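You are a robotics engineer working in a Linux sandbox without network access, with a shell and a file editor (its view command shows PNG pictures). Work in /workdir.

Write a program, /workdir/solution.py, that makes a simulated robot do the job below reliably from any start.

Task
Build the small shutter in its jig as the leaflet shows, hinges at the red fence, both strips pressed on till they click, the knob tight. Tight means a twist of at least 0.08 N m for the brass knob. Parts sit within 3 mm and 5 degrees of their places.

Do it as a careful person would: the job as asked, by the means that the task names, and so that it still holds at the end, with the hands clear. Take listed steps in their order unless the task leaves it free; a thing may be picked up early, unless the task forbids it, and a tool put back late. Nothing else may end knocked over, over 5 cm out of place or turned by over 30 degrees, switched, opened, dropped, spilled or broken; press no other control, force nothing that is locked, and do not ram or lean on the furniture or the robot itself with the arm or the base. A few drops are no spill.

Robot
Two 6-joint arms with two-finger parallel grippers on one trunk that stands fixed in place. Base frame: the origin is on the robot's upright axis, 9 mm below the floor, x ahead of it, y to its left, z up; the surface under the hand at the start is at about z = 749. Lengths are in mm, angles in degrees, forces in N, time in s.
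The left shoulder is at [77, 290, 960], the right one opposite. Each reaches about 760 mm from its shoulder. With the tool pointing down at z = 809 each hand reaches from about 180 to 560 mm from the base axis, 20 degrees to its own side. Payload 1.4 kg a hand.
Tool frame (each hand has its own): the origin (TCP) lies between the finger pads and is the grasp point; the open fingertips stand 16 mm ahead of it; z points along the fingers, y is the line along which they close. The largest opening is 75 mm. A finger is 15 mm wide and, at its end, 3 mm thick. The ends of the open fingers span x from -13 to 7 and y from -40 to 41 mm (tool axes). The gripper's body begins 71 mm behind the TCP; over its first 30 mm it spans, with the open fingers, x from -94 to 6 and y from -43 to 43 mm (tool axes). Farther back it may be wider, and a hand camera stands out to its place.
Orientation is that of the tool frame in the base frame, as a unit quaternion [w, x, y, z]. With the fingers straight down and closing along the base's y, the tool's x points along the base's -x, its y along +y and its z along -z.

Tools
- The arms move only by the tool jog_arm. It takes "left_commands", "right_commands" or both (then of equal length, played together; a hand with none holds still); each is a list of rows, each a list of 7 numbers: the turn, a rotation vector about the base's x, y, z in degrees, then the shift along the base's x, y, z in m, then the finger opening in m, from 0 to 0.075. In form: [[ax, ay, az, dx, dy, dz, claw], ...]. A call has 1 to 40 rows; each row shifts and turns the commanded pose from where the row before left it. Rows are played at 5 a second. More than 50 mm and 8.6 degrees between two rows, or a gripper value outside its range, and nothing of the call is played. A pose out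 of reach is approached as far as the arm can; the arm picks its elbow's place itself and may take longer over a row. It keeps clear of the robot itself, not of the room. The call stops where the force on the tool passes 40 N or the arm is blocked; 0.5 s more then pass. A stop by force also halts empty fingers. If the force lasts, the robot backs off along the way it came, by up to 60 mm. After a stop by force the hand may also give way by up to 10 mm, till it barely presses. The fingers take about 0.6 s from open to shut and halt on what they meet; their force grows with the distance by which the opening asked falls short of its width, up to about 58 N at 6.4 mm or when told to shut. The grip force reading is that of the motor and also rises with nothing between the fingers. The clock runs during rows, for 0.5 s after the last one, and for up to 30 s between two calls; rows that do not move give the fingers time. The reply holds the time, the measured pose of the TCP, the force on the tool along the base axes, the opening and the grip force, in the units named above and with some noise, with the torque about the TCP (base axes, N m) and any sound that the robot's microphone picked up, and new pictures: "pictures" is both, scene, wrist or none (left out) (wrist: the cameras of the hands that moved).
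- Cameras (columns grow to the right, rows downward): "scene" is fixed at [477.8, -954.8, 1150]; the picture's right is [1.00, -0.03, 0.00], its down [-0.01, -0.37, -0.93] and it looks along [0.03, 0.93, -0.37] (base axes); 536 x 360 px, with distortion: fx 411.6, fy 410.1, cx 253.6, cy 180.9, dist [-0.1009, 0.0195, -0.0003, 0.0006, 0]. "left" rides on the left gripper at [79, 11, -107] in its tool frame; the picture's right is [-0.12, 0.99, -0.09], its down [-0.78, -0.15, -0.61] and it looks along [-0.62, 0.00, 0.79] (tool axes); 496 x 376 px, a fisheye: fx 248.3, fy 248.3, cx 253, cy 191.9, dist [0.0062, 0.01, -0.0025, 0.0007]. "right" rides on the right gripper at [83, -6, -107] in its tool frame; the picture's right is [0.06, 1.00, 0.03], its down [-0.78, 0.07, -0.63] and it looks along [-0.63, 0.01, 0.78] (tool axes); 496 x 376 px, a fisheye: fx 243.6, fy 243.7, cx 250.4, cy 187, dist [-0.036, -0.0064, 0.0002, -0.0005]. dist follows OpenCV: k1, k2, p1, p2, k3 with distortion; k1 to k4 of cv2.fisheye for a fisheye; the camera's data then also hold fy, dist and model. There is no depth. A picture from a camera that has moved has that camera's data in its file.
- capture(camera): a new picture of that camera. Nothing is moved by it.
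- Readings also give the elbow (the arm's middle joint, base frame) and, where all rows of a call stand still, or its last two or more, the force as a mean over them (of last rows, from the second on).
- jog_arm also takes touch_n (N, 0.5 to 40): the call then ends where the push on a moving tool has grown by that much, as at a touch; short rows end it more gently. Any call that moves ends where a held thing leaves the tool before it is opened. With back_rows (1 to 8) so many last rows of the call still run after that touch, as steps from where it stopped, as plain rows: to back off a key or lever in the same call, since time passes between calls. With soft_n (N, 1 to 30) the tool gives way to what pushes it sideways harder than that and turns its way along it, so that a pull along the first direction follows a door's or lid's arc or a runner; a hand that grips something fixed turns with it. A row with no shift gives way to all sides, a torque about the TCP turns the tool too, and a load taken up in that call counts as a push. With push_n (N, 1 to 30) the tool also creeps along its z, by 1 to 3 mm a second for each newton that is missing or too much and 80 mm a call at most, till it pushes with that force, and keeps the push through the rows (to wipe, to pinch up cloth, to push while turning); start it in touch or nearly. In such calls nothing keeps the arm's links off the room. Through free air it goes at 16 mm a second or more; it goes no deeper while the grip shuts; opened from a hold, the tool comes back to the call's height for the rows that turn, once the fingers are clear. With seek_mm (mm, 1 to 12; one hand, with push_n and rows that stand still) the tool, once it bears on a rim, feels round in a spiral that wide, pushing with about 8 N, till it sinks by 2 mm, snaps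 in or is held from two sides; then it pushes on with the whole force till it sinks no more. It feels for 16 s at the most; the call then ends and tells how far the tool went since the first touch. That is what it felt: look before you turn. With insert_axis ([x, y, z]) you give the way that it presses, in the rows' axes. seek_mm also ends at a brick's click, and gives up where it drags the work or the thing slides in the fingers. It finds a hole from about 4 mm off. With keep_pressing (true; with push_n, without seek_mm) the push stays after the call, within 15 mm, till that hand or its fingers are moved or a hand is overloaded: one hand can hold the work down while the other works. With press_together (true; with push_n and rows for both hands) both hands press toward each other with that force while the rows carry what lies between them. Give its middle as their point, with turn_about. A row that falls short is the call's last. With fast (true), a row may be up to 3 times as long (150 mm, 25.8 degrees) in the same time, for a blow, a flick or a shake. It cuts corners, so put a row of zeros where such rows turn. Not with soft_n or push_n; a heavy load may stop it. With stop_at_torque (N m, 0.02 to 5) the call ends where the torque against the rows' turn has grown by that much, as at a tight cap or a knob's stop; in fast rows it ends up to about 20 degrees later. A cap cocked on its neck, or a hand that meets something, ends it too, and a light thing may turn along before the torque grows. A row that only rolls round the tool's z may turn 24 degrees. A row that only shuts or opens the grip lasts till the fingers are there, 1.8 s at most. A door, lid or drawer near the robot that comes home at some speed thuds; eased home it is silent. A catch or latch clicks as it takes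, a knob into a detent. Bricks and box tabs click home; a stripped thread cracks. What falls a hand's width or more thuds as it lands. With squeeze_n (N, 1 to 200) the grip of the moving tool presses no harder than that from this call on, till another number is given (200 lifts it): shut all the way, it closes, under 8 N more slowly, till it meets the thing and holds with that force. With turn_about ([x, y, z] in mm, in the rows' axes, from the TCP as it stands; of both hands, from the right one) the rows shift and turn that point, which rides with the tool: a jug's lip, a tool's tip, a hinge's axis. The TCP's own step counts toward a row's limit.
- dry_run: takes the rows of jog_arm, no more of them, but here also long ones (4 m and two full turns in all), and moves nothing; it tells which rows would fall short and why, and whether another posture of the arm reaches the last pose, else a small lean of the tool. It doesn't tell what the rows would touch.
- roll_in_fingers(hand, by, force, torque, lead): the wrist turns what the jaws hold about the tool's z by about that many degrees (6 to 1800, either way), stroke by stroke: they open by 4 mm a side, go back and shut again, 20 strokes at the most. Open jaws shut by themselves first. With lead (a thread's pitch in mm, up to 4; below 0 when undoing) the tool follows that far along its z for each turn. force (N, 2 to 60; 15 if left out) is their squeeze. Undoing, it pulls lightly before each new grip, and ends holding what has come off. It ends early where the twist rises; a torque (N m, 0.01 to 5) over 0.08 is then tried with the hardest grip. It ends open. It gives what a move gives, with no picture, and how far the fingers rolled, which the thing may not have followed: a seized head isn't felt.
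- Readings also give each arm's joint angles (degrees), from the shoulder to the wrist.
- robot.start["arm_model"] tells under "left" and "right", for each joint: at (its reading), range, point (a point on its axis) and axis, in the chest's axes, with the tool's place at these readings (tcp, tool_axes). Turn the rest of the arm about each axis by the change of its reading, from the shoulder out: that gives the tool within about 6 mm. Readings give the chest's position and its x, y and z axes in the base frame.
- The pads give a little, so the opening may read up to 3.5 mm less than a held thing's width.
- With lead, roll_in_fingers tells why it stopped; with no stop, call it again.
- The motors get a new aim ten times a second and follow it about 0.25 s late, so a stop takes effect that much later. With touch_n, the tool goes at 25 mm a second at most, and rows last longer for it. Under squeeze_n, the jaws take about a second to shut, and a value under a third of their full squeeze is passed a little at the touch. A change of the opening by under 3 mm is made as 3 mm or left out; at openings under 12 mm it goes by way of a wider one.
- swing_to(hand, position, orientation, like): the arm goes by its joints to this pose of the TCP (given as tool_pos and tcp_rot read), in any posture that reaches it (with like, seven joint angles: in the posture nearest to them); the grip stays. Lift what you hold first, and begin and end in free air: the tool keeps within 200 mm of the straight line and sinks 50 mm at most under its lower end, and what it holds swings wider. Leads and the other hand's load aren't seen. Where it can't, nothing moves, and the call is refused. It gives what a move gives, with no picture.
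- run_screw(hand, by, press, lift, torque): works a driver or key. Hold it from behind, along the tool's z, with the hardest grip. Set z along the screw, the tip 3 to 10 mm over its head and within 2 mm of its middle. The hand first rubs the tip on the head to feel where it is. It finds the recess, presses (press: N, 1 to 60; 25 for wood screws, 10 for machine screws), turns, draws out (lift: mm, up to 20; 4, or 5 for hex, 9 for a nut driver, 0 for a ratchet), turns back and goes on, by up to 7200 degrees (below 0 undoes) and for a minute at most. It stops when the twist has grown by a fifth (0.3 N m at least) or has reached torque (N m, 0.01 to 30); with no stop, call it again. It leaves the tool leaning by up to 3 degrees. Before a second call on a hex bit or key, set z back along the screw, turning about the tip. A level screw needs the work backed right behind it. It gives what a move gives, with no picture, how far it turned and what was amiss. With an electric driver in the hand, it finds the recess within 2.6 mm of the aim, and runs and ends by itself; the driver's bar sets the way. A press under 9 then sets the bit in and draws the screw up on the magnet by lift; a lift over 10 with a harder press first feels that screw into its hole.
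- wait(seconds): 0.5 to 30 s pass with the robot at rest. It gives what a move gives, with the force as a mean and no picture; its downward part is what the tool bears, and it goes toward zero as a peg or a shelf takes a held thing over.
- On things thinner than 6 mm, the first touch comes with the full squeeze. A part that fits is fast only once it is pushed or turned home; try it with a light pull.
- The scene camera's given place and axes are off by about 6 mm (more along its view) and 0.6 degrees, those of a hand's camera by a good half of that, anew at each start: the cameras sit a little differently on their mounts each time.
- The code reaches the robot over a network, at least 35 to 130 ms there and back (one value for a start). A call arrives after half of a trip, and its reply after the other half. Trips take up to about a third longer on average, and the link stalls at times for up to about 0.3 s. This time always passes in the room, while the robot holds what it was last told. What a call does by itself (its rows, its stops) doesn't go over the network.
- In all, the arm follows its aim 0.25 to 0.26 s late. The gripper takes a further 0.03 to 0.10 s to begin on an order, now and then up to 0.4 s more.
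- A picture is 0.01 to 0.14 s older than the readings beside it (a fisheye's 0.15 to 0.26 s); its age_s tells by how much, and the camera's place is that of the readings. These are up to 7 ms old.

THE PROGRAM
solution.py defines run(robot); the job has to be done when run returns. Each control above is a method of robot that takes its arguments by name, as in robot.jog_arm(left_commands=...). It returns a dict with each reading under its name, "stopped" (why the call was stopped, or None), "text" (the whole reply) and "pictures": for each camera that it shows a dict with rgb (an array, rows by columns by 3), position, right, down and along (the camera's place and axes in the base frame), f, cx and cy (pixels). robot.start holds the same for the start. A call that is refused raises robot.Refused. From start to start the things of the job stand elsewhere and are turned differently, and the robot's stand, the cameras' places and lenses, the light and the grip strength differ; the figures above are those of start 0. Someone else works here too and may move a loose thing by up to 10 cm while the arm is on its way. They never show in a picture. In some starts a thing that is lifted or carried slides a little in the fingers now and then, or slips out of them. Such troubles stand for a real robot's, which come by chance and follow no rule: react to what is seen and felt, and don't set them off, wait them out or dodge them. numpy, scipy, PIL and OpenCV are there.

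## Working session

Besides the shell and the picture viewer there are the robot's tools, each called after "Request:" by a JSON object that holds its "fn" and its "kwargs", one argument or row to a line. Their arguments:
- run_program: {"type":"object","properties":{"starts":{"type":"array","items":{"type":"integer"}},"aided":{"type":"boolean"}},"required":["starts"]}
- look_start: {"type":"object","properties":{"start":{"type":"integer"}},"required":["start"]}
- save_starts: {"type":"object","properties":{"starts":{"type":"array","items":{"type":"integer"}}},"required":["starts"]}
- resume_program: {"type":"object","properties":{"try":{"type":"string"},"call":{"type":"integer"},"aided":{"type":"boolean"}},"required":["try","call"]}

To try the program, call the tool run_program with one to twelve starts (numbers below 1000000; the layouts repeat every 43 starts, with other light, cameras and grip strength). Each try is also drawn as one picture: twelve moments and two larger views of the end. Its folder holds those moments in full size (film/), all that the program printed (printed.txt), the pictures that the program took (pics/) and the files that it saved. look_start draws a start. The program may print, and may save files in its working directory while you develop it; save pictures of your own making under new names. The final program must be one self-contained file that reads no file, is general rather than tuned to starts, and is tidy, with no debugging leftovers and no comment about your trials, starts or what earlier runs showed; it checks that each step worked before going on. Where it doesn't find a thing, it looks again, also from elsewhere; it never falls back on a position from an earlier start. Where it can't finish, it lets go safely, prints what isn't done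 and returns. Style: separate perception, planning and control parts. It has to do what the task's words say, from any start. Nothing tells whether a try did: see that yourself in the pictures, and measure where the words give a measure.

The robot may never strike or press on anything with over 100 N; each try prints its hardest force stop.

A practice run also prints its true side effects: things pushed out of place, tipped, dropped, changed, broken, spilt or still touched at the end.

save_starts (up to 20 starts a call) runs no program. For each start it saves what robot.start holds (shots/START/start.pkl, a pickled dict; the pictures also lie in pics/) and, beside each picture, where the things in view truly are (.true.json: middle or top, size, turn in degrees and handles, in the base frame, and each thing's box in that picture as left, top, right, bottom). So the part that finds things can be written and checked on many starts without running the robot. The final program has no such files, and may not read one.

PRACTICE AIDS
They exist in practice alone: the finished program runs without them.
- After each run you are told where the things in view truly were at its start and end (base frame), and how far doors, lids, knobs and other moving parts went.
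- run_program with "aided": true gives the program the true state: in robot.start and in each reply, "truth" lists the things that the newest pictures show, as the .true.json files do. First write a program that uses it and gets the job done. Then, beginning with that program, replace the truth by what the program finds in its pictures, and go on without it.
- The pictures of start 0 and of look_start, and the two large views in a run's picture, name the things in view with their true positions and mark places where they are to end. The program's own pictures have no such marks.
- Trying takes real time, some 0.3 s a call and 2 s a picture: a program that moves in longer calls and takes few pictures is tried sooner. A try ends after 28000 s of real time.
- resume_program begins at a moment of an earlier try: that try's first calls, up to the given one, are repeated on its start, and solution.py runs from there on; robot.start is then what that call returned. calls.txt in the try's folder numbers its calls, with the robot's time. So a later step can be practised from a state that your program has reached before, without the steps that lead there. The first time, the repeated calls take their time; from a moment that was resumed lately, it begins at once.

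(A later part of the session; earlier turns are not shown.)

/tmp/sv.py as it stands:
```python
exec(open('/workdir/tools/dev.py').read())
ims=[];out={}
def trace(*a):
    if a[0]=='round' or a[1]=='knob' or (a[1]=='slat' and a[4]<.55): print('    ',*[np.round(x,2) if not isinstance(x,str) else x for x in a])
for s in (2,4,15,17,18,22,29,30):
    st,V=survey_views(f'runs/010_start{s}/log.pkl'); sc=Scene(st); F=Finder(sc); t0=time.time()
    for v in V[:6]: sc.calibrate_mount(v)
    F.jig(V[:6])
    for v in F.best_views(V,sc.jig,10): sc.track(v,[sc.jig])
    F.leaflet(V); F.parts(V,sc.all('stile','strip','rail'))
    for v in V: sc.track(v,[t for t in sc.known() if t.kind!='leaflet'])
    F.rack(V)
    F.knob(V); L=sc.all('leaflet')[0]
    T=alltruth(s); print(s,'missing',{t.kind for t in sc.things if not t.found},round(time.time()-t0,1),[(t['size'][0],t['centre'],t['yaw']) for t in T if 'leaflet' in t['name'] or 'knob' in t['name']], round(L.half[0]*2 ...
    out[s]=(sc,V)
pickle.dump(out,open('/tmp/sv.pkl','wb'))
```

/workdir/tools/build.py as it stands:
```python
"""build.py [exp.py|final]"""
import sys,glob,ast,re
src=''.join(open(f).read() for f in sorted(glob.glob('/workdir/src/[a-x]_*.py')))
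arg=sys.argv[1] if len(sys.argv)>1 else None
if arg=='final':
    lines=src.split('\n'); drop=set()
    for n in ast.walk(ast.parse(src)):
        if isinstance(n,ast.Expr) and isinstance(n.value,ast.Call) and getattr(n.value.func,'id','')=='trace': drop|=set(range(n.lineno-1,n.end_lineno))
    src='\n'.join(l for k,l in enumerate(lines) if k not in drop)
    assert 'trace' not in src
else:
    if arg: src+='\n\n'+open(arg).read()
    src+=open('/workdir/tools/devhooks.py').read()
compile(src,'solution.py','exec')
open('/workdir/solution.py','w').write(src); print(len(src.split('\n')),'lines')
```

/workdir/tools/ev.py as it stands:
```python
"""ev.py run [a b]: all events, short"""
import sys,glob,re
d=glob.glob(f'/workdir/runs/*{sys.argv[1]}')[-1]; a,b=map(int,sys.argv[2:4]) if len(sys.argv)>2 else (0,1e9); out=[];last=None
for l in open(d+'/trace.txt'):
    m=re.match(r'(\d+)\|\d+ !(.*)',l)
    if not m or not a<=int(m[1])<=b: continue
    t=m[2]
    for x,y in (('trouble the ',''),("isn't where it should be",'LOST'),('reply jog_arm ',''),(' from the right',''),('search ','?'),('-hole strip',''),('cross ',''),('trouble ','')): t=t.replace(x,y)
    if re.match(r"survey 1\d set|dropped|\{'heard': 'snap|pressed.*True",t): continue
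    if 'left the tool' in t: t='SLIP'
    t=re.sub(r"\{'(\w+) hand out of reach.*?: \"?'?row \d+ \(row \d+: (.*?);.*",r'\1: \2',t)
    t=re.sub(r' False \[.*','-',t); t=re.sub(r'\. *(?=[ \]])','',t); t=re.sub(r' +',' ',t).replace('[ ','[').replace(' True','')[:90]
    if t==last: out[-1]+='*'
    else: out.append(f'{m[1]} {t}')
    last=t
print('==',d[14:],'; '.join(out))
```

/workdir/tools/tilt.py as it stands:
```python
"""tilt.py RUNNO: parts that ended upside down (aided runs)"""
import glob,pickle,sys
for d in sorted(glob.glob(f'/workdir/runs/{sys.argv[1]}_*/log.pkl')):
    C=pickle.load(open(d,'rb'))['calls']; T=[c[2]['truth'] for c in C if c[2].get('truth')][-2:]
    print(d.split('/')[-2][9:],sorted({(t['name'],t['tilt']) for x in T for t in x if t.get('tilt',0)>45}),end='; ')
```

View /workdir/view/o.png

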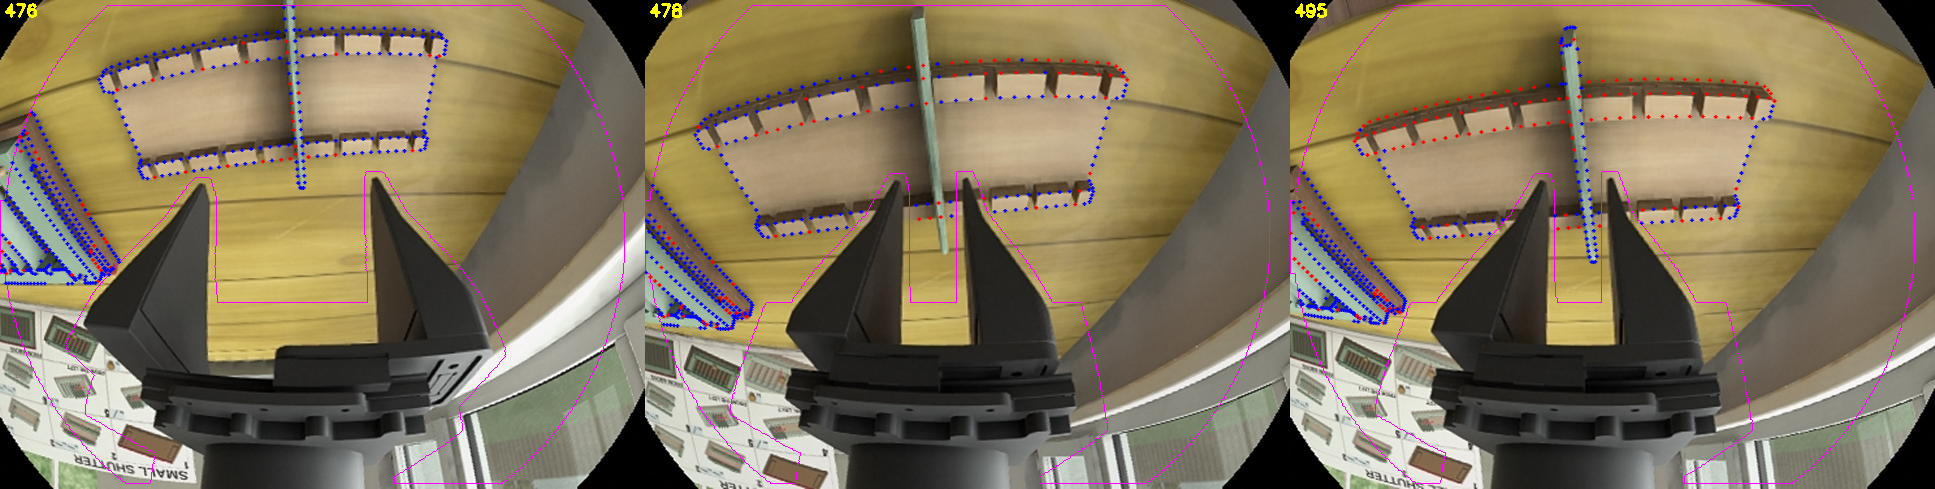

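```bash
cd /workdir && for s in 1072 1051 1073 1053 1039; do echo == $s; grep -B9 "didn't go in" runs/042_start$s/trace.txt | grep "lined\|inserted\|trouble\|felt" | cut -c1-110 | awk '!/inserted/ || ++n%3!=2'; done; grep -h "move slat.*True .* True" runs/042_start1072/trace.txt | cut -c1-60 | tr '\n' ';'
```

```text
== 1072
361|824 lined 1.25 [-1.19  0.31 -1.14 -1.19  0.15 -1.29] [0.54 0.29 0.58 0.53 0.46 0.21]
362|828 inserted [ 2.03 -2.75  9.22  2.01 -2.87 11.13]
366|834 inserted [ 4.1  -4.17  6.44  4.05 -4.13 10.42]
367|836 !trouble the slat 2 from the right didn't go in
376|851 lined 0.86 [-0.68 -0.48  1.02 -0.68 -0.37  1.56] [0.7  0.28 0.6  0.46 0.47 0.22]
377|855 inserted [ 3.91 -4.81  7.03  3.89 -4.66  9.62]
381|860 inserted [ 4.93 -4.08  6.16  4.86 -3.59 10.5 ]
382|863 !trouble the slat 2 from the right didn't go in
425|939 lined 1.29 [-1.07 -0.59 -2.07 -1.07 -0.22 -1.57] [0.62 0.41 2.13 0.69 1.6  0.32]
426|944 inserted [ 1.35 -1.96  6.8   1.34 -1.96  8.42]
430|949 inserted [ 4.56 -2.23  4.86  4.5  -1.93  8.83]
431|951 !trouble the slat 3 from the right didn't go in
479|1038 lined 1.16 [-0.54 -0.59  0.61 -0.54 -1.03  0.28] [0.73 0.3  1.29 0.63 0.98 0.23]
480|1043 inserted [ 3.75 -1.54  7.21  3.73 -1.92  9.33]
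484|1048 inserted [ 2.68 -0.66  3.94  2.66 -1.14  6.5 ]
485|1051 !trouble the slat 4 from the right didn't go in
690|1475 felt 41.00 6.86 [-4.18  3.23 -5.48] [-1.26 -2.98 -5.53] [-3.    0.39 -5.6 ]
691|1476 inserted [-2.06 -0.79  3.96 -2.08 -1.94  0.95]
695|1482 inserted [-2.11  2.62  6.36 -2.11  3.86  5.58]
696|1484 !trouble the two-hole strip didn't go in
== 1051
309|716 lined 1.43 [-1.13  0.76 -2.13 -1.14  0.4  -2.76] [0.3  0.29 0.42 0.7  0.3  0.19]
310|720 inserted [ 2.24 -2.47  5.97  2.23 -2.56  7.86]
314|726 inserted [ 3.82 -1.4   2.1   3.77 -2.67  5.63]
315|729 !trouble the slat 3 from the right didn't go in
== 1073
227|525 lined 1.35 [-1.13  0.71  0.63 -1.14  0.68 -0.29] [0.39 0.28 0.42 0.56 0.28 0.19]
228|530 inserted [ 0.63 -1.18  3.18  0.63 -1.31  4.34]
232|535 inserted [-0.22 -0.62  4.59 -0.3  -0.74 -0.41]
233|538 !trouble the slat 1 from the right didn't go in
== 1053
62|150 lined 0.66 [-0.54  0.3   0.89 -0.54  0.37  0.46] [0.48 0.47 0.39 0.46 0.11 0.11]
63|153 inserted [1.15 1.06 2.03 1.14 0.47 4.01]
67|158 inserted [1.57 0.49 0.07 1.51 0.57 5.78]
68|160 !trouble the studded stile didn't go in
== 1039
431|964 felt 121.00 3.39 [-3.8  -1.64  0.66] [-1.29 -3.92  0.71] [-2.42 -2.95  0.53]
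432|967 inserted [ 3.53 -0.88 12.79  3.49 -2.39 17.78]
436|972 inserted [ 3.61 -1.4  12.05  3.53 -1.37 19.09]
437|974 !trouble the three-hole strip didn't go in
283|678 move slat 8.40 True left left False True;314|737 move slat 0.63 True right right False True;339|785 move slat 2.84 True left left False True;368|839 move slat 3.64 True left left False True;383|865 move slat 3.77 True left left False True;417|924 move slat 2.64 True left left False True;432|954 move slat 2.95 True left left False True;466|1015 move slat 3.21 True left left False True;486|1053 move slat 3.57 True left left False True;521|1113 move slat 2.11 True left left False True;549|1161 move slat 3.06 True left left False True;576|1211 move slat 2.15 True left left False True;605|1273 move slat 1.51 True left left False True;
```

```bash
cd /workdir && timeout 280 python3 tools/sv.py 042_start1055 | tail -3 | cut -c1-300; python3 tools/build.py && python3 -c "import solution"
```

```text
start1055 16 26s err 11.2/21.4 dz 2.0 scale -0.001+-0.001 hin 89 stu 81 cro 86 two 93 thr 94 sla 70 kno 87 jig 83 [('slat', array([459.,  65., 762.])), ('slat', array([453.,  94., 762.])), ('slat', array([447., 123., 762.])), ('slat', array([434., 211., 762.]))] []
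2965 lines
```

Request:
{"fn": "run_program", "kwargs": {
  "starts": [1075,1076,1077,1078,1079,1083,1086,1087,1099,1100,1102,1113],
  "aided": true
}}

```text
start 1075: the program ran to its end; ended at 1684 s after 774 calls; force stops 0; side effects: none; picture: runs/043_start1075/film.png
truly, at the start (base frame, mm): hinged stile middle [452.0, -216.0, 766.0], turned 16.0 degrees; studded stile middle [525.0, -274.0, 771.0], turned 17.0 degrees; cross rail middle [399.0, 507.0, 756.0], turned 117.0 degrees; cross rail middle [598.0, 373.0, 756.0], turned 50.0 degrees; louver slat middle [307.0, 419.0, 768.0], turned -82.0 degrees; louver slat middle [311.0, 390.0, 768.0], turned -82.0 degrees; louver slat middle [315.0, 361.0, 768.0], turned -82.0 degrees; louver slat middle [320.0, 332.0, 768.0], turned -82.0 degrees; louver slat middle [324.0, 303.0, 768.0], turned -82.0 degrees; louver slat middle [328.0, 275.0, 768.0], turned -82.0 degrees; louver slat middle [333.0, 246.0, 768.0], turned -82.0 degrees; louver slat middle [337.0, 217.0, 768.0], turned -82.0 degrees; two-hole strip middle [508.0, -460.0, 765.0], turned -180.0 degrees; three-hole strip middle [502.0, -386.0, 765.0], turned 7.0 degrees; brass knob middle [632.0, -160.0, 761.0], turned 42.0 degrees; slat rack middle [322.0, 318.0, 757.0], turned -82.0 degrees
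truly, at the end (base frame, mm): hinged stile middle [520.0, 10.0, 775.0], turned -84.0 degrees; studded stile middle [360.0, -5.0, 780.0], turned -85.0 degrees; cross rail middle [426.0, 137.0, 779.0], turned 95.0 degrees; cross rail middle [452.0, -131.0, 779.0], turned 95.0 degrees; louver slat middle [429.0, 98.0, 773.0], turned -85.0 degrees; louver slat middle [432.0, 71.0, 773.0], turned -85.0 degrees; louver slat middle [440.0, -11.0, 773.0], turned -85.0 degrees; louver slat middle [434.0, 44.0, 773.0], turned -85.0 degrees; louver slat middle [437.0, 16.0, 773.0], turned -85.0 degrees; louver slat middle [442.0, -38.0, 773.0], turned -85.0 degrees; louver slat middle [445.0, -65.0, 773.0], turned -85.0 degrees; louver slat middle [447.0, -92.0, 773.0], turned -85.0 degrees; two-hole strip middle [517.0, 10.0, 790.0], turned -85.0 degrees; three-hole strip middle [360.0, -5.0, 790.0], turned 96.0 degrees; brass knob middle [360.0, -5.0, 806.0], turned 16.0 degrees; slat rack middle [322.0, 318.0, 757.0], turned -81.0 degrees
The shutter is built.
calls 774 pics 239 cpu 121

start 1076: the program ran to its end; ended at 1661 s after 731 calls; force stops 0; side effects: none; picture: runs/043_start1076/film.png
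truly, at the start (base frame, mm): hinged stile middle [484.0, -209.0, 755.0], turned 178.0 degrees; studded stile middle [485.0, -107.0, 760.0], turned -168.0 degrees; cross rail middle [560.0, 512.0, 744.0], turned 90.0 degrees; cross rail middle [615.0, 149.0, 744.0], turned 18.0 degrees; louver slat middle [340.0, 514.0, 757.0], turned -81.0 degrees; louver slat middle [333.0, 483.0, 757.0], turned -81.0 degrees; louver slat middle [338.0, 452.0, 757.0], turned -81.0 degrees; louver slat middle [343.0, 422.0, 757.0], turned -81.0 degrees; louver slat middle [347.0, 391.0, 757.0], turned -81.0 degrees; louver slat middle [352.0, 360.0, 757.0], turned -81.0 degrees; louver slat middle [357.0, 330.0, 757.0], turned -81.0 degrees; louver slat middle [365.0, 299.0, 757.0], turned -82.0 degrees; two-hole strip middle [602.0, -331.0, 753.0], turned 175.0 degrees; three-hole strip middle [597.0, -271.0, 753.0], turned -6.0 degrees; brass knob middle [610.0, 3.0, 750.0], turned 167.0 degrees; slat rack middle [345.0, 406.0, 745.0], turned -81.0 degrees
truly, at the end (base frame, mm): hinged stile middle [531.0, 108.0, 765.0], turned -83.0 degrees; studded stile middle [362.0, 86.0, 770.0], turned -83.0 degrees; cross rail middle [427.0, 239.0, 768.0], turned 97.0 degrees; cross rail middle [463.0, -45.0, 768.0], turned 97.0 degrees; louver slat middle [457.0, -3.0, 762.0], turned -83.0 degrees; louver slat middle [439.0, 140.0, 762.0], turned -83.0 degrees; louver slat middle [446.0, 83.0, 762.0], turned -83.0 degrees; louver slat middle [454.0, 25.0, 762.0], turned -83.0 degrees; louver slat middle [443.0, 112.0, 762.0], turned -83.0 degrees; louver slat middle [435.0, 169.0, 762.0], turned -83.0 degrees; louver slat middle [432.0, 198.0, 762.0], turned -83.0 degrees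; louver slat middle [450.0, 54.0, 762.0], turned -83.0 degrees; two-hole strip middle [528.0, 108.0, 780.0], turned -82.0 degrees; three-hole strip middle [362.0, 86.0, 780.0], turned 97.0 degrees; brass knob middle [362.0, 86.0, 797.0], turned 91.0 degrees; slat rack middle [346.0, 409.0, 745.0], turned -82.0 degrees
The shutter is built.
calls 731 pics 193 cpu 90

start 1077: the program ran to its end; ended at 1863 s after 805 calls; force stops 0; side effects: none; picture: runs/043_start1077/film.png
truly, at the start (base frame, mm): hinged stile middle [622.0, 1.0, 749.0], turned 37.0 degrees; studded stile middle [665.0, -49.0, 754.0], turned 36.0 degrees; cross rail middle [378.0, 468.0, 738.0], turned 37.0 degrees; cross rail middle [478.0, 611.0, 738.0], turned -136.0 degrees; louver slat middle [163.0, 542.0, 751.0], turned -53.0 degrees; louver slat middle [181.0, 517.0, 751.0], turned -53.0 degrees; louver slat middle [199.0, 493.0, 751.0], turned -53.0 degrees; louver slat middle [214.0, 466.0, 751.0], turned -53.0 degrees; louver slat middle [236.0, 443.0, 751.0], turned -53.0 degrees; louver slat middle [254.0, 418.0, 751.0], turned -53.0 degrees; louver slat middle [273.0, 394.0, 751.0], turned -53.0 degrees; louver slat middle [293.0, 371.0, 751.0], turned -54.0 degrees; two-hole strip middle [731.0, -180.0, 748.0], turned -132.0 degrees; three-hole strip middle [682.0, -126.0, 748.0], turned -142.0 degrees; brass knob middle [715.0, 194.0, 744.0], turned 165.0 degrees; slat rack middle [227.0, 455.0, 739.0], turned -53.0 degrees
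truly, at the end (base frame, mm): hinged stile middle [561.0, 236.0, 759.0], turned -58.0 degrees; studded stile middle [417.0, 145.0, 764.0], turned -58.0 degrees; cross rail middle [412.0, 310.0, 762.0], turned 122.0 degrees; cross rail middle [564.0, 69.0, 762.0], turned -58.0 degrees; louver slat middle [527.0, 129.0, 756.0], turned -58.0 degrees; louver slat middle [496.0, 178.0, 756.0], turned -58.0 degrees; louver slat middle [449.0, 251.0, 756.0], turned -58.0 degrees; louver slat middle [480.0, 202.0, 756.0], turned -58.0 degrees; louver slat middle [465.0, 227.0, 756.0], turned -58.0 degrees; louver slat middle [434.0, 275.0, 756.0], turned -58.0 degrees; louver slat middle [542.0, 105.0, 756.0], turned 122.0 degrees; louver slat middle [511.0, 154.0, 756.0], turned -58.0 degrees; two-hole strip middle [558.0, 234.0, 774.0], turned 122.0 degrees; three-hole strip middle [417.0, 145.0, 774.0], turned 122.0 degrees; brass knob middle [417.0, 145.0, 791.0], turned 72.0 degrees; slat rack middle [224.0, 458.0, 739.0], turned -54.0 degrees
The shutter is built.
calls 805 pics 222 cpu 92

start 1078: the program ran to its end; ended at 1588 s after 697 calls; force stops 0; side effects: none; picture: runs/043_start1078/film.png
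truly, at the start (base frame, mm): hinged stile middle [498.0, -204.0, 748.0], turned 2.0 degrees; studded stile middle [496.0, -265.0, 753.0], turned 0.0 degrees; cross rail middle [524.0, 266.0, 738.0], turned 5.0 degrees; cross rail middle [641.0, 420.0, 738.0], turned -50.0 degrees; louver slat middle [382.0, 427.0, 750.0], turned -83.0 degrees; louver slat middle [386.0, 397.0, 750.0], turned -83.0 degrees; louver slat middle [390.0, 366.0, 750.0], turned -83.0 degrees; louver slat middle [393.0, 336.0, 750.0], turned -83.0 degrees; louver slat middle [397.0, 306.0, 750.0], turned -83.0 degrees; louver slat middle [400.0, 276.0, 750.0], turned -83.0 degrees; louver slat middle [404.0, 246.0, 750.0], turned -83.0 degrees; louver slat middle [408.0, 216.0, 750.0], turned -83.0 degrees; two-hole strip middle [589.0, -418.0, 746.0], turned 167.0 degrees; three-hole strip middle [563.0, -473.0, 746.0], turned -12.0 degrees; brass knob middle [587.0, -92.0, 743.0], turned -37.0 degrees; strip rest middle [576.0, -446.0, 736.0], turned -111.0 degrees
truly, at the end (base frame, mm): hinged stile middle [526.0, -21.0, 758.0], turned -89.0 degrees; studded stile middle [360.0, -24.0, 763.0], turned -89.0 degrees; cross rail middle [439.0, 117.0, 761.0], turned 91.0 degrees; cross rail middle [444.0, -162.0, 761.0], turned -89.0 degrees; louver slat middle [443.0, -93.0, 755.0], turned -89.0 degrees; louver slat middle [441.0, -36.0, 755.0], turned -89.0 degrees; louver slat middle [440.0, 20.0, 755.0], turned -89.0 degrees; louver slat middle [439.0, 77.0, 755.0], turned -89.0 degrees; louver slat middle [440.0, 48.0, 755.0], turned -89.0 degrees; louver slat middle [441.0, -8.0, 755.0], turned -89.0 degrees; louver slat middle [442.0, -65.0, 755.0], turned -89.0 degrees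; louver slat middle [443.0, -121.0, 755.0], turned -89.0 degrees; two-hole strip middle [523.0, -22.0, 773.0], turned -89.0 degrees; three-hole strip middle [360.0, -24.0, 773.0], turned 91.0 degrees; brass knob middle [360.0, -24.0, 790.0], turned 76.0 degrees; slat rack middle [395.0, 330.0, 738.0], turned -84.0 degrees
truly, parts that move: left front window handle turns from 0 (shut) to 90 (open) degrees: 0 at the start, 0 to 0 on the way, 0 at the end
The shutter is built.
calls 697 pics 206 cpu 109

start 1079: the program ran to its end; ended at 1700 s after 758 calls; force stops 0; side effects: none; picture: runs/043_start1079/film.png
truly, at the start (base frame, mm): hinged stile middle [392.0, -392.0, 759.0], turned -1.0 degrees; studded stile middle [396.0, -482.0, 763.0], turned -9.0 degrees; cross rail middle [493.0, 152.0, 749.0], turned 171.0 degrees; cross rail middle [726.0, 120.0, 749.0], turned 18.0 degrees; louver slat middle [318.0, 302.0, 761.0], turned -74.0 degrees; louver slat middle [326.0, 274.0, 761.0], turned -74.0 degrees; louver slat middle [334.0, 246.0, 761.0], turned -74.0 degrees; louver slat middle [342.0, 218.0, 761.0], turned -74.0 degrees; louver slat middle [350.0, 190.0, 761.0], turned -74.0 degrees; louver slat middle [358.0, 162.0, 761.0], turned -74.0 degrees; louver slat middle [366.0, 134.0, 761.0], turned -74.0 degrees; louver slat middle [374.0, 106.0, 761.0], turned -74.0 degrees; two-hole strip middle [399.0, -551.0, 758.0], turned 178.0 degrees; three-hole strip middle [375.0, -612.0, 758.0], turned 177.0 degrees; brass knob middle [523.0, -252.0, 754.0], turned -44.0 degrees; slat rack middle [346.0, 204.0, 749.0], turned -74.0 degrees
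truly, at the end (base frame, mm): hinged stile middle [457.0, -170.0, 768.0], turned -95.0 degrees; studded stile middle [298.0, -155.0, 773.0], turned -95.0 degrees; cross rail middle [388.0, -29.0, 771.0], turned -96.0 degrees; cross rail middle [363.0, -296.0, 771.0], turned 84.0 degrees; louver slat middle [373.0, -203.0, 765.0], turned -95.0 degrees; louver slat middle [385.0, -67.0, 765.0], turned -95.0 degrees; louver slat middle [379.0, -122.0, 765.0], turned -95.0 degrees; louver slat middle [382.0, -95.0, 765.0], turned -95.0 degrees; louver slat middle [377.0, -149.0, 765.0], turned -95.0 degrees; louver slat middle [375.0, -176.0, 765.0], turned -95.0 degrees; louver slat middle [370.0, -230.0, 765.0], turned -95.0 degrees; louver slat middle [367.0, -257.0, 765.0], turned -95.0 degrees; two-hole strip middle [454.0, -170.0, 782.0], turned -96.0 degrees; three-hole strip middle [298.0, -155.0, 782.0], turned -96.0 degrees; brass knob middle [298.0, -155.0, 799.0], turned 46.0 degrees; strip rest middle [386.0, -580.0, 748.0], turned -104.0 degrees
The shutter is built.
calls 758 pics 215 cpu 105

start 1083: the program ran to its end; ended at 1725 s after 762 calls; force stops 0; side effects: none; picture: runs/043_start1083/film.png
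truly, at the start (base frame, mm): hinged stile middle [542.0, -234.0, 753.0], turned 10.0 degrees; studded stile middle [550.0, -297.0, 758.0], turned 13.0 degrees; cross rail middle [340.0, 496.0, 742.0], turned -60.0 degrees; cross rail middle [667.0, 388.0, 742.0], turned -66.0 degrees; louver slat middle [297.0, 399.0, 755.0], turned -77.0 degrees; louver slat middle [304.0, 369.0, 755.0], turned -77.0 degrees; louver slat middle [311.0, 339.0, 755.0], turned -77.0 degrees; louver slat middle [312.0, 308.0, 755.0], turned -77.0 degrees; louver slat middle [325.0, 280.0, 755.0], turned -77.0 degrees; louver slat middle [332.0, 251.0, 755.0], turned -77.0 degrees; louver slat middle [338.0, 221.0, 755.0], turned -77.0 degrees; louver slat middle [345.0, 192.0, 755.0], turned -77.0 degrees; two-hole strip middle [613.0, -361.0, 751.0], turned -162.0 degrees; three-hole strip middle [632.0, -416.0, 751.0], turned -158.0 degrees; brass knob middle [586.0, 80.0, 748.0], turned -3.0 degrees; slat rack middle [321.0, 295.0, 743.0], turned -77.0 degrees
truly, at the end (base frame, mm): hinged stile middle [553.0, 34.0, 762.0], turned -75.0 degrees; studded stile middle [391.0, -8.0, 767.0], turned -76.0 degrees; cross rail middle [435.0, 147.0, 766.0], turned -76.0 degrees; cross rail middle [505.0, -122.0, 766.0], turned 104.0 degrees; louver slat middle [459.0, 54.0, 760.0], turned -75.0 degrees; louver slat middle [481.0, -28.0, 760.0], turned 105.0 degrees; louver slat middle [453.0, 81.0, 760.0], turned -75.0 degrees; louver slat middle [446.0, 109.0, 760.0], turned -75.0 degrees; louver slat middle [467.0, 27.0, 760.0], turned -75.0 degrees; louver slat middle [474.0, -1.0, 760.0], turned -75.0 degrees; louver slat middle [488.0, -56.0, 760.0], turned -75.0 degrees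; louver slat middle [495.0, -83.0, 760.0], turned -75.0 degrees; two-hole strip middle [549.0, 33.0, 777.0], turned 105.0 degrees; three-hole strip middle [391.0, -8.0, 777.0], turned -76.0 degrees; brass knob middle [391.0, -8.0, 794.0], turned 143.0 degrees; slat rack middle [320.0, 299.0, 743.0], turned -77.0 degrees
The shutter is built.
calls 762 pics 199 cpu 87

start 1086: the program ran to its end; ended at 2418 s after 1081 calls; force stops 0; side effects: none; picture: runs/043_start1086/film.png
truly, at the start (base frame, mm): hinged stile middle [536.0, -129.0, 761.0], turned 14.0 degrees; studded stile middle [519.0, -225.0, 766.0], turned 16.0 degrees; cross rail middle [532.0, 392.0, 751.0], turned 5.0 degrees; cross rail middle [686.0, 478.0, 751.0], turned 79.0 degrees; louver slat middle [403.0, 465.0, 763.0], turned -86.0 degrees; louver slat middle [405.0, 435.0, 763.0], turned -86.0 degrees; louver slat middle [407.0, 405.0, 763.0], turned -86.0 degrees; louver slat middle [409.0, 376.0, 763.0], turned -86.0 degrees; louver slat middle [411.0, 346.0, 763.0], turned -86.0 degrees; louver slat middle [413.0, 316.0, 763.0], turned -86.0 degrees; louver slat middle [425.0, 287.0, 763.0], turned -87.0 degrees; louver slat middle [425.0, 258.0, 763.0], turned -86.0 degrees; two-hole strip middle [646.0, -308.0, 759.0], turned -166.0 degrees; three-hole strip middle [666.0, -367.0, 759.0], turned -171.0 degrees; brass knob middle [708.0, 44.0, 756.0], turned 170.0 degrees; slat rack middle [410.0, 361.0, 751.0], turned -86.0 degrees
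truly, at the end (base frame, mm): hinged stile middle [560.0, 81.0, 770.0], turned -81.0 degrees; studded stile middle [397.0, 57.0, 775.0], turned -82.0 degrees; cross rail middle [457.0, 204.0, 774.0], turned -81.0 degrees; cross rail middle [497.0, -67.0, 774.0], turned 98.0 degrees; louver slat middle [491.0, -28.0, 768.0], turned -82.0 degrees; louver slat middle [487.0, 0.0, 768.0], turned -82.0 degrees; louver slat middle [483.0, 28.0, 768.0], turned -82.0 degrees; louver slat middle [462.0, 165.0, 768.0], turned -82.0 degrees; louver slat middle [466.0, 138.0, 768.0], turned -82.0 degrees; louver slat middle [470.0, 110.0, 768.0], turned -82.0 degrees; louver slat middle [474.0, 83.0, 768.0], turned -82.0 degrees; louver slat middle [479.0, 55.0, 768.0], turned -82.0 degrees; two-hole strip middle [557.0, 80.0, 785.0], turned 99.0 degrees; three-hole strip middle [397.0, 57.0, 785.0], turned -82.0 degrees; brass knob middle [397.0, 57.0, 802.0], turned 143.0 degrees; slat rack middle [410.0, 359.0, 751.0], turned -86.0 degrees
The shutter is built.
calls 1081 pics 295 cpu 126

start 1087: the program ran to its end; ended at 1650 s after 727 calls; force stops 0; side effects: none; picture: runs/043_start1087/film.png
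truly, at the start (base frame, mm): hinged stile middle [530.0, -294.0, 766.0], turned 19.0 degrees; studded stile middle [542.0, -199.0, 771.0], turned 13.0 degrees; cross rail middle [519.0, 281.0, 755.0], turned 10.0 degrees; cross rail middle [605.0, 244.0, 755.0], turned 6.0 degrees; louver slat middle [380.0, 456.0, 768.0], turned -80.0 degrees; louver slat middle [385.0, 425.0, 768.0], turned -80.0 degrees; louver slat middle [390.0, 395.0, 768.0], turned -80.0 degrees; louver slat middle [395.0, 365.0, 768.0], turned -80.0 degrees; louver slat middle [401.0, 335.0, 768.0], turned -80.0 degrees; louver slat middle [406.0, 305.0, 768.0], turned -80.0 degrees; louver slat middle [411.0, 276.0, 768.0], turned -80.0 degrees; louver slat middle [416.0, 247.0, 762.0], turned -80.0 degrees; two-hole strip middle [683.0, -416.0, 764.0], turned -155.0 degrees; three-hole strip middle [663.0, -362.0, 764.0], turned -153.0 degrees; brass knob middle [672.0, 66.0, 761.0], turned -75.0 degrees; slat rack middle [390.0, 381.0, 756.0], turned -80.0 degrees
truly, at the end (base frame, mm): hinged stile middle [571.0, 10.0, 776.0], turned -81.0 degrees; studded stile middle [405.0, -16.0, 781.0], turned -81.0 degrees; cross rail middle [464.0, 136.0, 779.0], turned 99.0 degrees; cross rail middle [508.0, -142.0, 779.0], turned 99.0 degrees; louver slat middle [496.0, -74.0, 773.0], turned -81.0 degrees; louver slat middle [483.0, 11.0, 773.0], turned -81.0 degrees; louver slat middle [470.0, 96.0, 773.0], turned -81.0 degrees; louver slat middle [475.0, 68.0, 773.0], turned -81.0 degrees; louver slat middle [479.0, 39.0, 773.0], turned -81.0 degrees; louver slat middle [488.0, -17.0, 773.0], turned -81.0 degrees; louver slat middle [492.0, -45.0, 773.0], turned -81.0 degrees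; louver slat middle [501.0, -102.0, 773.0], turned -81.0 degrees; two-hole strip middle [568.0, 10.0, 791.0], turned -81.0 degrees; three-hole strip middle [405.0, -16.0, 791.0], turned -81.0 degrees; brass knob middle [405.0, -16.0, 808.0], turned 164.0 degrees; slat rack middle [390.0, 385.0, 756.0], turned -80.0 degrees
The shutter is built.
calls 727 pics 210 cpu 86

start 1099: the program ran to its end; ended at 1589 s after 718 calls; force stops 0; side effects: none; picture: runs/043_start1099/film.png
truly, at the start (base frame, mm): hinged stile middle [416.0, -293.0, 756.0], turned -10.0 degrees; studded stile middle [399.0, -367.0, 761.0], turned -9.0 degrees; cross rail middle [511.0, 229.0, 746.0], turned -179.0 degrees; cross rail middle [641.0, 318.0, 746.0], turned -19.0 degrees; louver slat middle [380.0, 363.0, 758.0], turned -100.0 degrees; louver slat middle [375.0, 333.0, 758.0], turned -100.0 degrees; louver slat middle [370.0, 304.0, 758.0], turned -100.0 degrees; louver slat middle [365.0, 274.0, 758.0], turned -100.0 degrees; louver slat middle [359.0, 245.0, 758.0], turned -100.0 degrees; louver slat middle [354.0, 215.0, 758.0], turned -100.0 degrees; louver slat middle [349.0, 186.0, 758.0], turned -100.0 degrees; louver slat middle [344.0, 156.0, 758.0], turned -100.0 degrees; two-hole strip middle [371.0, -461.0, 756.0], turned 171.0 degrees; three-hole strip middle [358.0, -526.0, 756.0], turned -4.0 degrees; brass knob middle [548.0, -186.0, 752.0], turned 123.0 degrees; strip rest middle [365.0, -495.0, 745.0], turned -93.0 degrees
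truly, at the end (base frame, mm): hinged stile middle [499.0, -81.0, 766.0], turned -96.0 degrees; studded stile middle [335.0, -62.0, 771.0], turned -96.0 degrees; cross rail middle [431.0, 67.0, 769.0], turned -96.0 degrees; cross rail middle [401.0, -208.0, 769.0], turned -96.0 degrees; louver slat middle [408.0, -141.0, 763.0], turned -96.0 degrees; louver slat middle [411.0, -113.0, 763.0], turned -96.0 degrees; louver slat middle [420.0, -29.0, 763.0], turned -96.0 degrees; louver slat middle [426.0, 27.0, 763.0], turned -96.0 degrees; louver slat middle [424.0, -1.0, 763.0], turned -96.0 degrees; louver slat middle [417.0, -57.0, 763.0], turned -96.0 degrees; louver slat middle [414.0, -85.0, 763.0], turned 84.0 degrees; louver slat middle [405.0, -169.0, 763.0], turned 84.0 degrees; two-hole strip middle [496.0, -80.0, 781.0], turned -96.0 degrees; three-hole strip middle [335.0, -62.0, 781.0], turned 84.0 degrees; brass knob middle [335.0, -62.0, 798.0], turned -171.0 degrees; strip rest middle [365.0, -495.0, 745.0], turned -93.0 degrees
The shutter is built.
calls 718 pics 210 cpu 89

start 1100: the program ran to its end; ended at 1781 s after 790 calls; force stops 0; side effects: none; picture: runs/043_start1100/film.png
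truly, at the start (base frame, mm): hinged stile middle [465.0, -324.0, 753.0], turned -4.0 degrees; studded stile middle [449.0, -246.0, 758.0], turned 5.0 degrees; cross rail middle [544.0, 233.0, 743.0], turned 4.0 degrees; cross rail middle [711.0, 263.0, 743.0], turned 155.0 degrees; louver slat middle [428.0, 391.0, 755.0], turned -90.0 degrees; louver slat middle [422.0, 362.0, 755.0], turned -90.0 degrees; louver slat middle [428.0, 331.0, 755.0], turned -90.0 degrees; louver slat middle [428.0, 300.0, 755.0], turned -90.0 degrees; louver slat middle [416.0, 270.0, 755.0], turned -90.0 degrees; louver slat middle [429.0, 240.0, 755.0], turned -90.0 degrees; louver slat middle [429.0, 209.0, 755.0], turned -90.0 degrees; louver slat middle [429.0, 179.0, 755.0], turned -90.0 degrees; two-hole strip middle [430.0, -445.0, 752.0], turned -160.0 degrees; three-hole strip middle [444.0, -509.0, 752.0], turned 12.0 degrees; brass knob middle [584.0, -98.0, 748.0], turned -134.0 degrees; slat rack middle [428.0, 285.0, 743.0], turned -90.0 degrees
truly, at the end (base frame, mm): hinged stile middle [530.0, -49.0, 763.0], turned -90.0 degrees; studded stile middle [363.0, -48.0, 768.0], turned -90.0 degrees; cross rail middle [445.0, 91.0, 766.0], turned 90.0 degrees; cross rail middle [444.0, -188.0, 766.0], turned 90.0 degrees; louver slat middle [444.0, -119.0, 760.0], turned -90.0 degrees; louver slat middle [444.0, -62.0, 760.0], turned -90.0 degrees; louver slat middle [444.0, 23.0, 760.0], turned -90.0 degrees; louver slat middle [444.0, -6.0, 760.0], turned -90.0 degrees; louver slat middle [445.0, 51.0, 760.0], turned -90.0 degrees; louver slat middle [444.0, -34.0, 760.0], turned -90.0 degrees; louver slat middle [444.0, -91.0, 760.0], turned -90.0 degrees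; louver slat middle [444.0, -148.0, 760.0], turned -90.0 degrees; two-hole strip middle [527.0, -49.0, 778.0], turned -90.0 degrees; three-hole strip middle [363.0, -48.0, 778.0], turned 90.0 degrees; brass knob middle [363.0, -48.0, 795.0], turned -112.0 degrees; strip rest middle [441.0, -476.0, 742.0], turned -79.0 degrees
The shutter is built.
calls 790 pics 237 cpu 157

start 1102: the program ran to its end; ended at 1675 s after 734 calls; force stops 0; side effects: none; picture: runs/043_start1102/film.png
truly, at the start (base frame, mm): hinged stile middle [453.0, -447.0, 756.0], turned 159.0 degrees; studded stile middle [475.0, -368.0, 761.0], turned 153.0 degrees; cross rail middle [647.0, 308.0, 746.0], turned -35.0 degrees; cross rail middle [673.0, -2.0, 746.0], turned 165.0 degrees; louver slat middle [476.0, 308.0, 758.0], turned -92.0 degrees; louver slat middle [475.0, 277.0, 758.0], turned -92.0 degrees; louver slat middle [467.0, 247.0, 758.0], turned -92.0 degrees; louver slat middle [473.0, 216.0, 758.0], turned -92.0 degrees; louver slat middle [471.0, 186.0, 758.0], turned -92.0 degrees; louver slat middle [470.0, 156.0, 758.0], turned -92.0 degrees; louver slat middle [469.0, 125.0, 758.0], turned -92.0 degrees; louver slat middle [468.0, 95.0, 758.0], turned -92.0 degrees; two-hole strip middle [439.0, -609.0, 755.0], turned -19.0 degrees; three-hole strip middle [466.0, -548.0, 755.0], turned 168.0 degrees; brass knob middle [678.0, -313.0, 751.0], turned 16.0 degrees; slat rack middle [472.0, 201.0, 747.0], turned -92.0 degrees
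truly, at the end (base frame, mm): hinged stile middle [579.0, -153.0, 766.0], turned -100.0 degrees; studded stile middle [414.0, -124.0, 771.0], turned -100.0 degrees; cross rail middle [519.0, 0.0, 769.0], turned -100.0 degrees; cross rail middle [471.0, -276.0, 769.0], turned 80.0 degrees; louver slat middle [502.0, -96.0, 763.0], turned -100.0 degrees; louver slat middle [507.0, -68.0, 763.0], turned -100.0 degrees; louver slat middle [511.0, -40.0, 763.0], turned -100.0 degrees; louver slat middle [497.0, -124.0, 763.0], turned -100.0 degrees; louver slat middle [492.0, -152.0, 763.0], turned -100.0 degrees; louver slat middle [487.0, -180.0, 763.0], turned -100.0 degrees; louver slat middle [482.0, -208.0, 763.0], turned -100.0 degrees; louver slat middle [478.0, -236.0, 763.0], turned -100.0 degrees; two-hole strip middle [576.0, -152.0, 781.0], turned 80.0 degrees; three-hole strip middle [414.0, -124.0, 781.0], turned -100.0 degrees; brass knob middle [414.0, -124.0, 798.0], turned 104.0 degrees; strip rest middle [456.0, -577.0, 745.0], turned -112.0 degrees
The shutter is built.
calls 734 pics 230 cpu 185

start 1113: the simulator could not run this start; take another
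```

```bash
cd /workdir; for s in 1075 1076 1077 1078 1079 1083 1086 1087 1099 1100 1102; do python3 tools/ev.py 043_start$s | cut -c1-1500; done; ls runs/043_start1113 2>&1 | head; python3 tools/tilt.py 043 | cut -c1-200
```

```text
== 043_start1075 166 SLIP; 166 left arm was stopped on its way; 175 ?rail 4 [549 417 768] [0 1 0]; 181 ?rail 7 [549 419 767] [0 1 0.08]; 359 slat LOST; 367 ?slat 4 [304 397 770] [0 -0.06 1]; 373 ?slat 7 [304 396 771] [-0.01 -0.12 0.99]; 518 SLIP; 518 gap 0.00 30.08; 518 three LOST; 527 ?three 4 [495 -384 767] [0 0.01 1]; 533 ?three 7 [495 -385 767] [0 -0.01 1]; 765 tightened left 31 8 0.03 32 0.18
== 043_start1076 500 knob LOST; 508 ?knob 4 [462 459 750] [0 -0 1]; 514 ?knob 7 [463 458 750] [0 0 1]; 536 knob didn't go in; 722 tightened left 32 12 0.04 44 0.19
== 043_start1077 333 drawn out slat 13.39 26.30; 461 three didn't go in**; 796 tightened left 32 8 0.05 32 0.18
== 043_start1078 172 rail LOST; 180 ?rail 4 [683 472 739] [-0 0.01 1]; 187 ?rail 7 [690 483 742] [0.01 0.01 1]; 688 tightened left 31 8 0.05 32 0.16
== 043_start1079 118 dragged [-125.48 10.97 -0] [-124.86 10.86 1.78] [-0.5, 1.1, 2.6]; 127 ?rail 4 [601 138 749] [-0 0 1]; 133 ?rail 7 [601 139 750] [-0 0 1]; 205 sits slat 1 [92 77 9 4] [-0.1 -0.2 0 -0.1 -0.2 -0]; 239 right: the arm would meet the other arm; 239 right arm was stopped on its way; 242 right: the arm would meet the other arm; 242 right arm was stopped on its way; 245 right: the arm would meet the other arm; 245 right arm was stopped on its way; 272 right: the arm would meet the other arm; 272 right arm was stopped on its way; 275 right: the arm would meet the other arm; 275 right arm was stopped on its way; 278 right: the arm would meet the other arm; 278 right arm was stopped on its way; 749 tightened right 32 11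 0.04 32 0.15
== 043_start1083 413 slat 7 didn't go in; 737 SLIP; 753 tightened left 31 11 0.05 44 0.23
== 043_start1086 526 pressed two 24 False; 527 two didn't click; 535 pressed two 28 False; 536 two didn't click; 580 two didn't go in**; 645 gap 23.20 30.73; 645 two LOST; 646 {'heard': 'thud'}; 654 ?two 4 [554 108 793] [-0.02 -0.03 1]; 660 ?two 7 [551 108 796] [-0 0 1]; 727 pressed two 24 False; 728 two didn't click; 737 pressed two 28 False; 738 two didn't click; 747 SLIP; 747 left arm was stopped on its way; 756 ?two 4 [393 50 795] [0.03 0.08 -1]; 762 ?two 7 [553 55 794] [-0 0.03 1]; 822 pressed two 24 False; 823 two didn't click; 831 pressed two 28 False; 832 two didn't click; 844 SLIP; 844 left arm was stopped on its way; 853 ?two 4 [549 63 790] [0.02 0.02 1]; 860 ?two 7 [549 64 790] [0.02 0.03 1]; 871 {'heard': 'pop'}; 1072 tightened left 31 10 0.05 44 0.18
== 043_start1087 718 tightened left 31 9 0.02 32 0.17
== 043_start1099 272 slat 2 didn't go in; 336 slat LOST; 344 ?slat 4 [389 279 759] [0 -0.06 1]; 350 ?slat 7 [388 280 759] [0 -0.08 1]; 709 tightened right 32 8 0.03 32 0.19
== 043_start1100 28 survey 16 {'knob'}; 40 survey 22 set(); 171 dragged [-137.9 10.71 -0] [-139.15 7.81 -0.99] [1.4, -1.0, 2.7]; 180 ?rail 4 [560 284 745] [-0 -0 1]; 186 ?rail 7 [560 285 745] [-0 -0 1]; 315 slat 2 didn't go in; 383 slat 4 didn't go in; 517 SLIP; 517 right arm was stopped on its way; 526 ?three 4 [418 -113 778] [-0 -0.02 1]; 532 ?three 7 [418 -114 779] [-0 -0.01 1]; 781 tightened right 32 10 0.04 44 0.24
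== 043_start1102 33 knob LOST; 41 ?knob 4 [751 -317 752] [-0 0 -1]; 47 ?knob 7 [746 -317 752] [-0 0 1]; 159 dragged [-29.1 7.92 -0] [-28.4 7.72 0.72] [3.2, -1.0, 1.9]; 168 ?rail 4 [655 29 747] [0.01 0.01 1]; 174 ?rail 7 [655 28 747] [-0 0 1]; 182 dragged [-18.13 7.9 -0] [-16.4 5.81 2.13] [4.2, -2.2, 1.7]; 191 ?rail 4 [648 30 747] [0 0 1]; 197 ?rail 7 [648 31 747] [0 0 1]; 204 dragged [-22.74 7.14 -0] [-20.09 4.22 1.45] [-0.2, 0.6, 3.8]; 214 ?rail 4 [649 33 748] [-0 -0 1]; 220 ?rail 7 [649 33 748] [-0 0 1]; 402 slat 5 didn't go in; 725 tightened right 31 8 0.04 44 0.18
pics
printed.txt
solution.py
1075 []; 1076 []; 1077 []; 1078 []; 1079 [('louver slat', 147)]; 1083 []; 1086 []; 1087 []; 1099 []; 1100 []; 1102 []; 
```

```bash
cd /workdir && cat runs/043_start1113/printed.txt | tail -5; ls runs/043_start1113/pics | wc -l; ls runs/043_start1113/pics | tail -2; awk -F'|' '$1>=455 && $1<=537' runs/043_start1086/trace.txt | grep -v "settle\|fixed\|sight" | cut -c1-150; echo ...; awk -F'|' '$1>=805 && $1<=935' runs/043_start1086/trace.txt | grep -v "settle\|fixed\|sight\|guess\|through" | cut -c1-150
```

```text
Giving up: too many tries at one step.
52
066_right.json
066_right.png
458|987 sits three-hole strip [152. 151.  59.  50.] [-0.  -0.1  0.3 -0.  -0.2  0.3]
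464|1004 !reply jog_arm {'heard': 'snap'}
464|1004 pushed [  0   0 -14] [-2.1  1.8 11.2] [ 0.01  0.11  0.54 -0.77  0.4  -0.  ]
465|1005 !pressed three-hole strip 14 True
466|1008 moves [np.float64(8.1)]
466|1008 move two-hole strip 8.09 False right right False False
475|1032 down 1.03 [-1.45  0.33 -0.57 -0.07 -0.12 -0.16]
476|1034 gripped 29.40 30.72 [-1.7   0.07 -0.04 -0.06 -0.23 -0.14]
477|1036 moves [np.float64(6.9)]
477|1036 move two-hole strip 6.92 True right right False False
481|1048 set down [ 0.76 -0.97  1.67 -0.02 -0.11  0.06]
483|1051 moves [np.float64(2.7)]
483|1051 move two-hole strip 2.69 False left left False True
490|1071 down 0.71 [-0.05  0.78 -0.73 -0.12 -0.1   0.03]
491|1073 gripped 29.40 30.73 [-0.05  0.95 -0.96 -0.11 -0.07  0.01]
492|1075 moves [np.float64(1.9)]
492|1075 move two-hole strip 1.86 True left left False True
502|1099 lined 0.74 [-0.61 -0.41 -0.41 -0.61 -0.09 -1.64] [0.35 0.26 0.42 0.64 0.19 0.11]
507|1122 felt 59.00 5.89 [ 0.24  2.95 -5.92] [-1.53 -2.67 -5.47] [-0.61  0.77 -5.5 ]
508|1124 inserted [-0.41  0.02  1.57 -0.41  0.09  1.21]
508|1124 inserted [-0.41  0.02  1.57 -0.41  0.09  1.21]
510|1124 in two-hole strip left [ 0.2  0.1  1.1  0.2 -0.6  1.4]
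510|1124 inserted [ 0.22  0.09  1.12  0.22 -0.57  1.45]
515|1129 sits two-hole strip [167. 163.  56.  54.] [ 0.   0.2  0.3  0.  -0.2 -0. ]
520|1146 !reply jog_arm {'heard': 'snap'}
521|1148 pushed [  0   0 -14] [-0.8  0.4 10.9] [-0.13  0.64 -0.25  0.48  0.21  0.1 ]
523|1152 pushed [  0   0 -19] [-1.5  0.4 17.6] [ 0.11  0.7  -0.4   0.6   0.1   0.  ]
525|1157 pushed [  0   0 -24] [ 0.2  0.1 22. ] [-0.04  0.9  -0.23  1.02  0.48  0.01]
526|1159 !pressed two-hole strip 24 False
527|1161 !trouble the two-hole strip didn't click
532|1172 pushed [  0   0 -22] [-1.5  1.1 19.6] [0.06 0.59 0.11 0.62 0.21 0.1 ]
534|1177 pushed [  0   0 -28] [-1.1  0.4 25.2] [0.02 0.68 0.44 0.45 0.09 0.  ]
535|1178 !pressed two-hole strip 28 False
536|1181 !trouble the two-hole strip didn't click
536|1181 moves [np.float64(4.9)]
536|1181 move two-hole strip 4.92 False left left False True
...
808|1787 sits two-hole strip [183. 179.  62.  62.] [ 0.4 -0.3 -0.4  0.4  0.1 -0.2]
817|1812 pushed [  0   0 -14] [ 1.8 -1.4 13.4] [-0.13  0.39  0.    0.21  0.01 -0.1 ]
819|1816 pushed [  0   0 -19] [-2.8  0.9 16.6] [-0.04  0.65 -0.33  0.69  0.11 -0.  ]
821|1821 pushed [  0   0 -24] [ 1.4 -1.1 23.1] [-0.03  1.13 -0.69  1.29  0.08 -0.09]
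822|1823 !pressed two-hole strip 24 False
823|1825 !trouble the two-hole strip didn't click
828|1835 pushed [  0   0 -22] [-0.4  0.4 19.5] [-0.1   0.35  0.58  0.01  0.1   0.  ]
830|1840 pushed [  0   0 -28] [-1.2  0.4 24.2] [-0.01  0.39  1.18 -0.21  0.2  -0.  ]
831|1842 !pressed two-hole strip 28 False
832|1844 !trouble the two-hole strip didn't click
832|1844 moves [np.float64(14.3)]
832|1844 move two-hole strip 14.28 False left right True True
838|1859 down 2.46 [-1.04  1.82 -2.24 -0.34 -0.37  0.13]
842|1868 gripped 29.40 30.73 [ 0.25 -0.23 -1.1   0.    0.03  0.1 ]
843|1870 moves [np.float64(11.8)]
843|1870 move two-hole strip 11.81 True left right True True
844|1874 !reply jog_arm {'stopped': 'stopped in row 4 (left hand): the held thing left the tool; the commanded pose is now the measured one', 'stopped
844|1874 stopped left stopped in row 4 (left hand): the held thing left the tool; the commanded pose is now the measured one {}
844|1874 !trouble the left arm was stopped on its way
853|1888 !search two-hole strip 4 True [549.  63. 790.] [0.02 0.02 1.  ]
860|1906 !search two-hole strip 7 True [549.  64. 790.] [0.02 0.03 1.  ]
860|1906 moves [np.float64(6.8)]
860|1906 move two-hole strip 6.79 False left left False True
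867|1927 down 1.97 [ 1.25  0.4  -1.63  0.2   0.13  0.1 ]
869|1931 gripped 29.80 30.74 [-0.36  1.15  1.3  -0.03 -0.05  0.  ]
870|1933 moves [np.float64(1.5)]
870|1933 move two-hole strip 1.49 True left left False True
871|1934 !reply jog_arm {'heard': 'pop'}
878|1945 lined 2.34 [-1.43  0.27  0.74 -1.43  1.85 -0.38] [0.32 0.26 0.46 0.74 0.22 0.12]
883|1953 lined 1.37 [ 0.86 -0.63  1.57  0.86 -1.02  1.45] [0.28 0.22 0.41 0.65 0.2  0.11]
888|1976 felt 63.00 5.79 [ 2.22  3.32 -6.45] [ 0.06 -2.05 -5.7 ] [ 0.93  0.01 -5.95]
889|1978 inserted [0.96 1.39 0.28 0.96 1.33 0.67]
889|1978 inserted [0.96 1.39 0.28 0.96 1.33 0.67]
891|1978 in two-hole strip left [ 1.   1.3 -0.3  1.   1.3  0.2]
891|1978 inserted [ 0.96  1.31 -0.29  0.96  1.28  0.21]
896|1983 sits two-hole strip [174. 171.  49.  47.] [ 0.1  0.2  0.2  0.1  0.  -0. ]
904|2008 !reply jog_arm {'heard': 'snap'}
904|2008 pushed [  0   0 -14] [ 2.5 -2.1 12.3] [ 0.02  0.36  0.46 -0.06  0.09  0.1 ]
905|2009 !pressed two-hole strip 14 True
906|2011 moves [np.float64(0.6)]
906|2011 move knob 0.62 False right right False True
914|2033 down -0.45 [-2.06 -1.25  0.45  0.09 -0.17 -0.15]
915|2034 gripped 25.40 26.38 [-1.75 -1.19  0.72 -0.03 -0.18  0.04]
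916|2036 moves [np.float64(0.3), np.float64(0.3)]
916|2036 move knob 0.34 True right right False True
924|2051 lined 1.04 [-0.08 -0.93 -2.24 -0.08 -0.93 -2.24] [0.46 0.41 0.57 0.8  0.71 1.62]
929|2074 felt 64.00 5.59 [-1.67  1.76 -4.86] [ 1.45 -2.89 -5.2 ] [ 0.55 -0.93 -4.84]
930|2075 inserted [ 0.21  0.6  -0.11  0.21  0.6  -0.11]
930|2075 inserted [ 0.21  0.6  -0.11  0.21  0.6  -0.11]
932|2075 in knob right [ 0.7  0.4 -0.2  0.7  0.4 -0.2]
932|2075 inserted [ 0.72  0.42 -0.17  0.72  0.42 -0.17]
```

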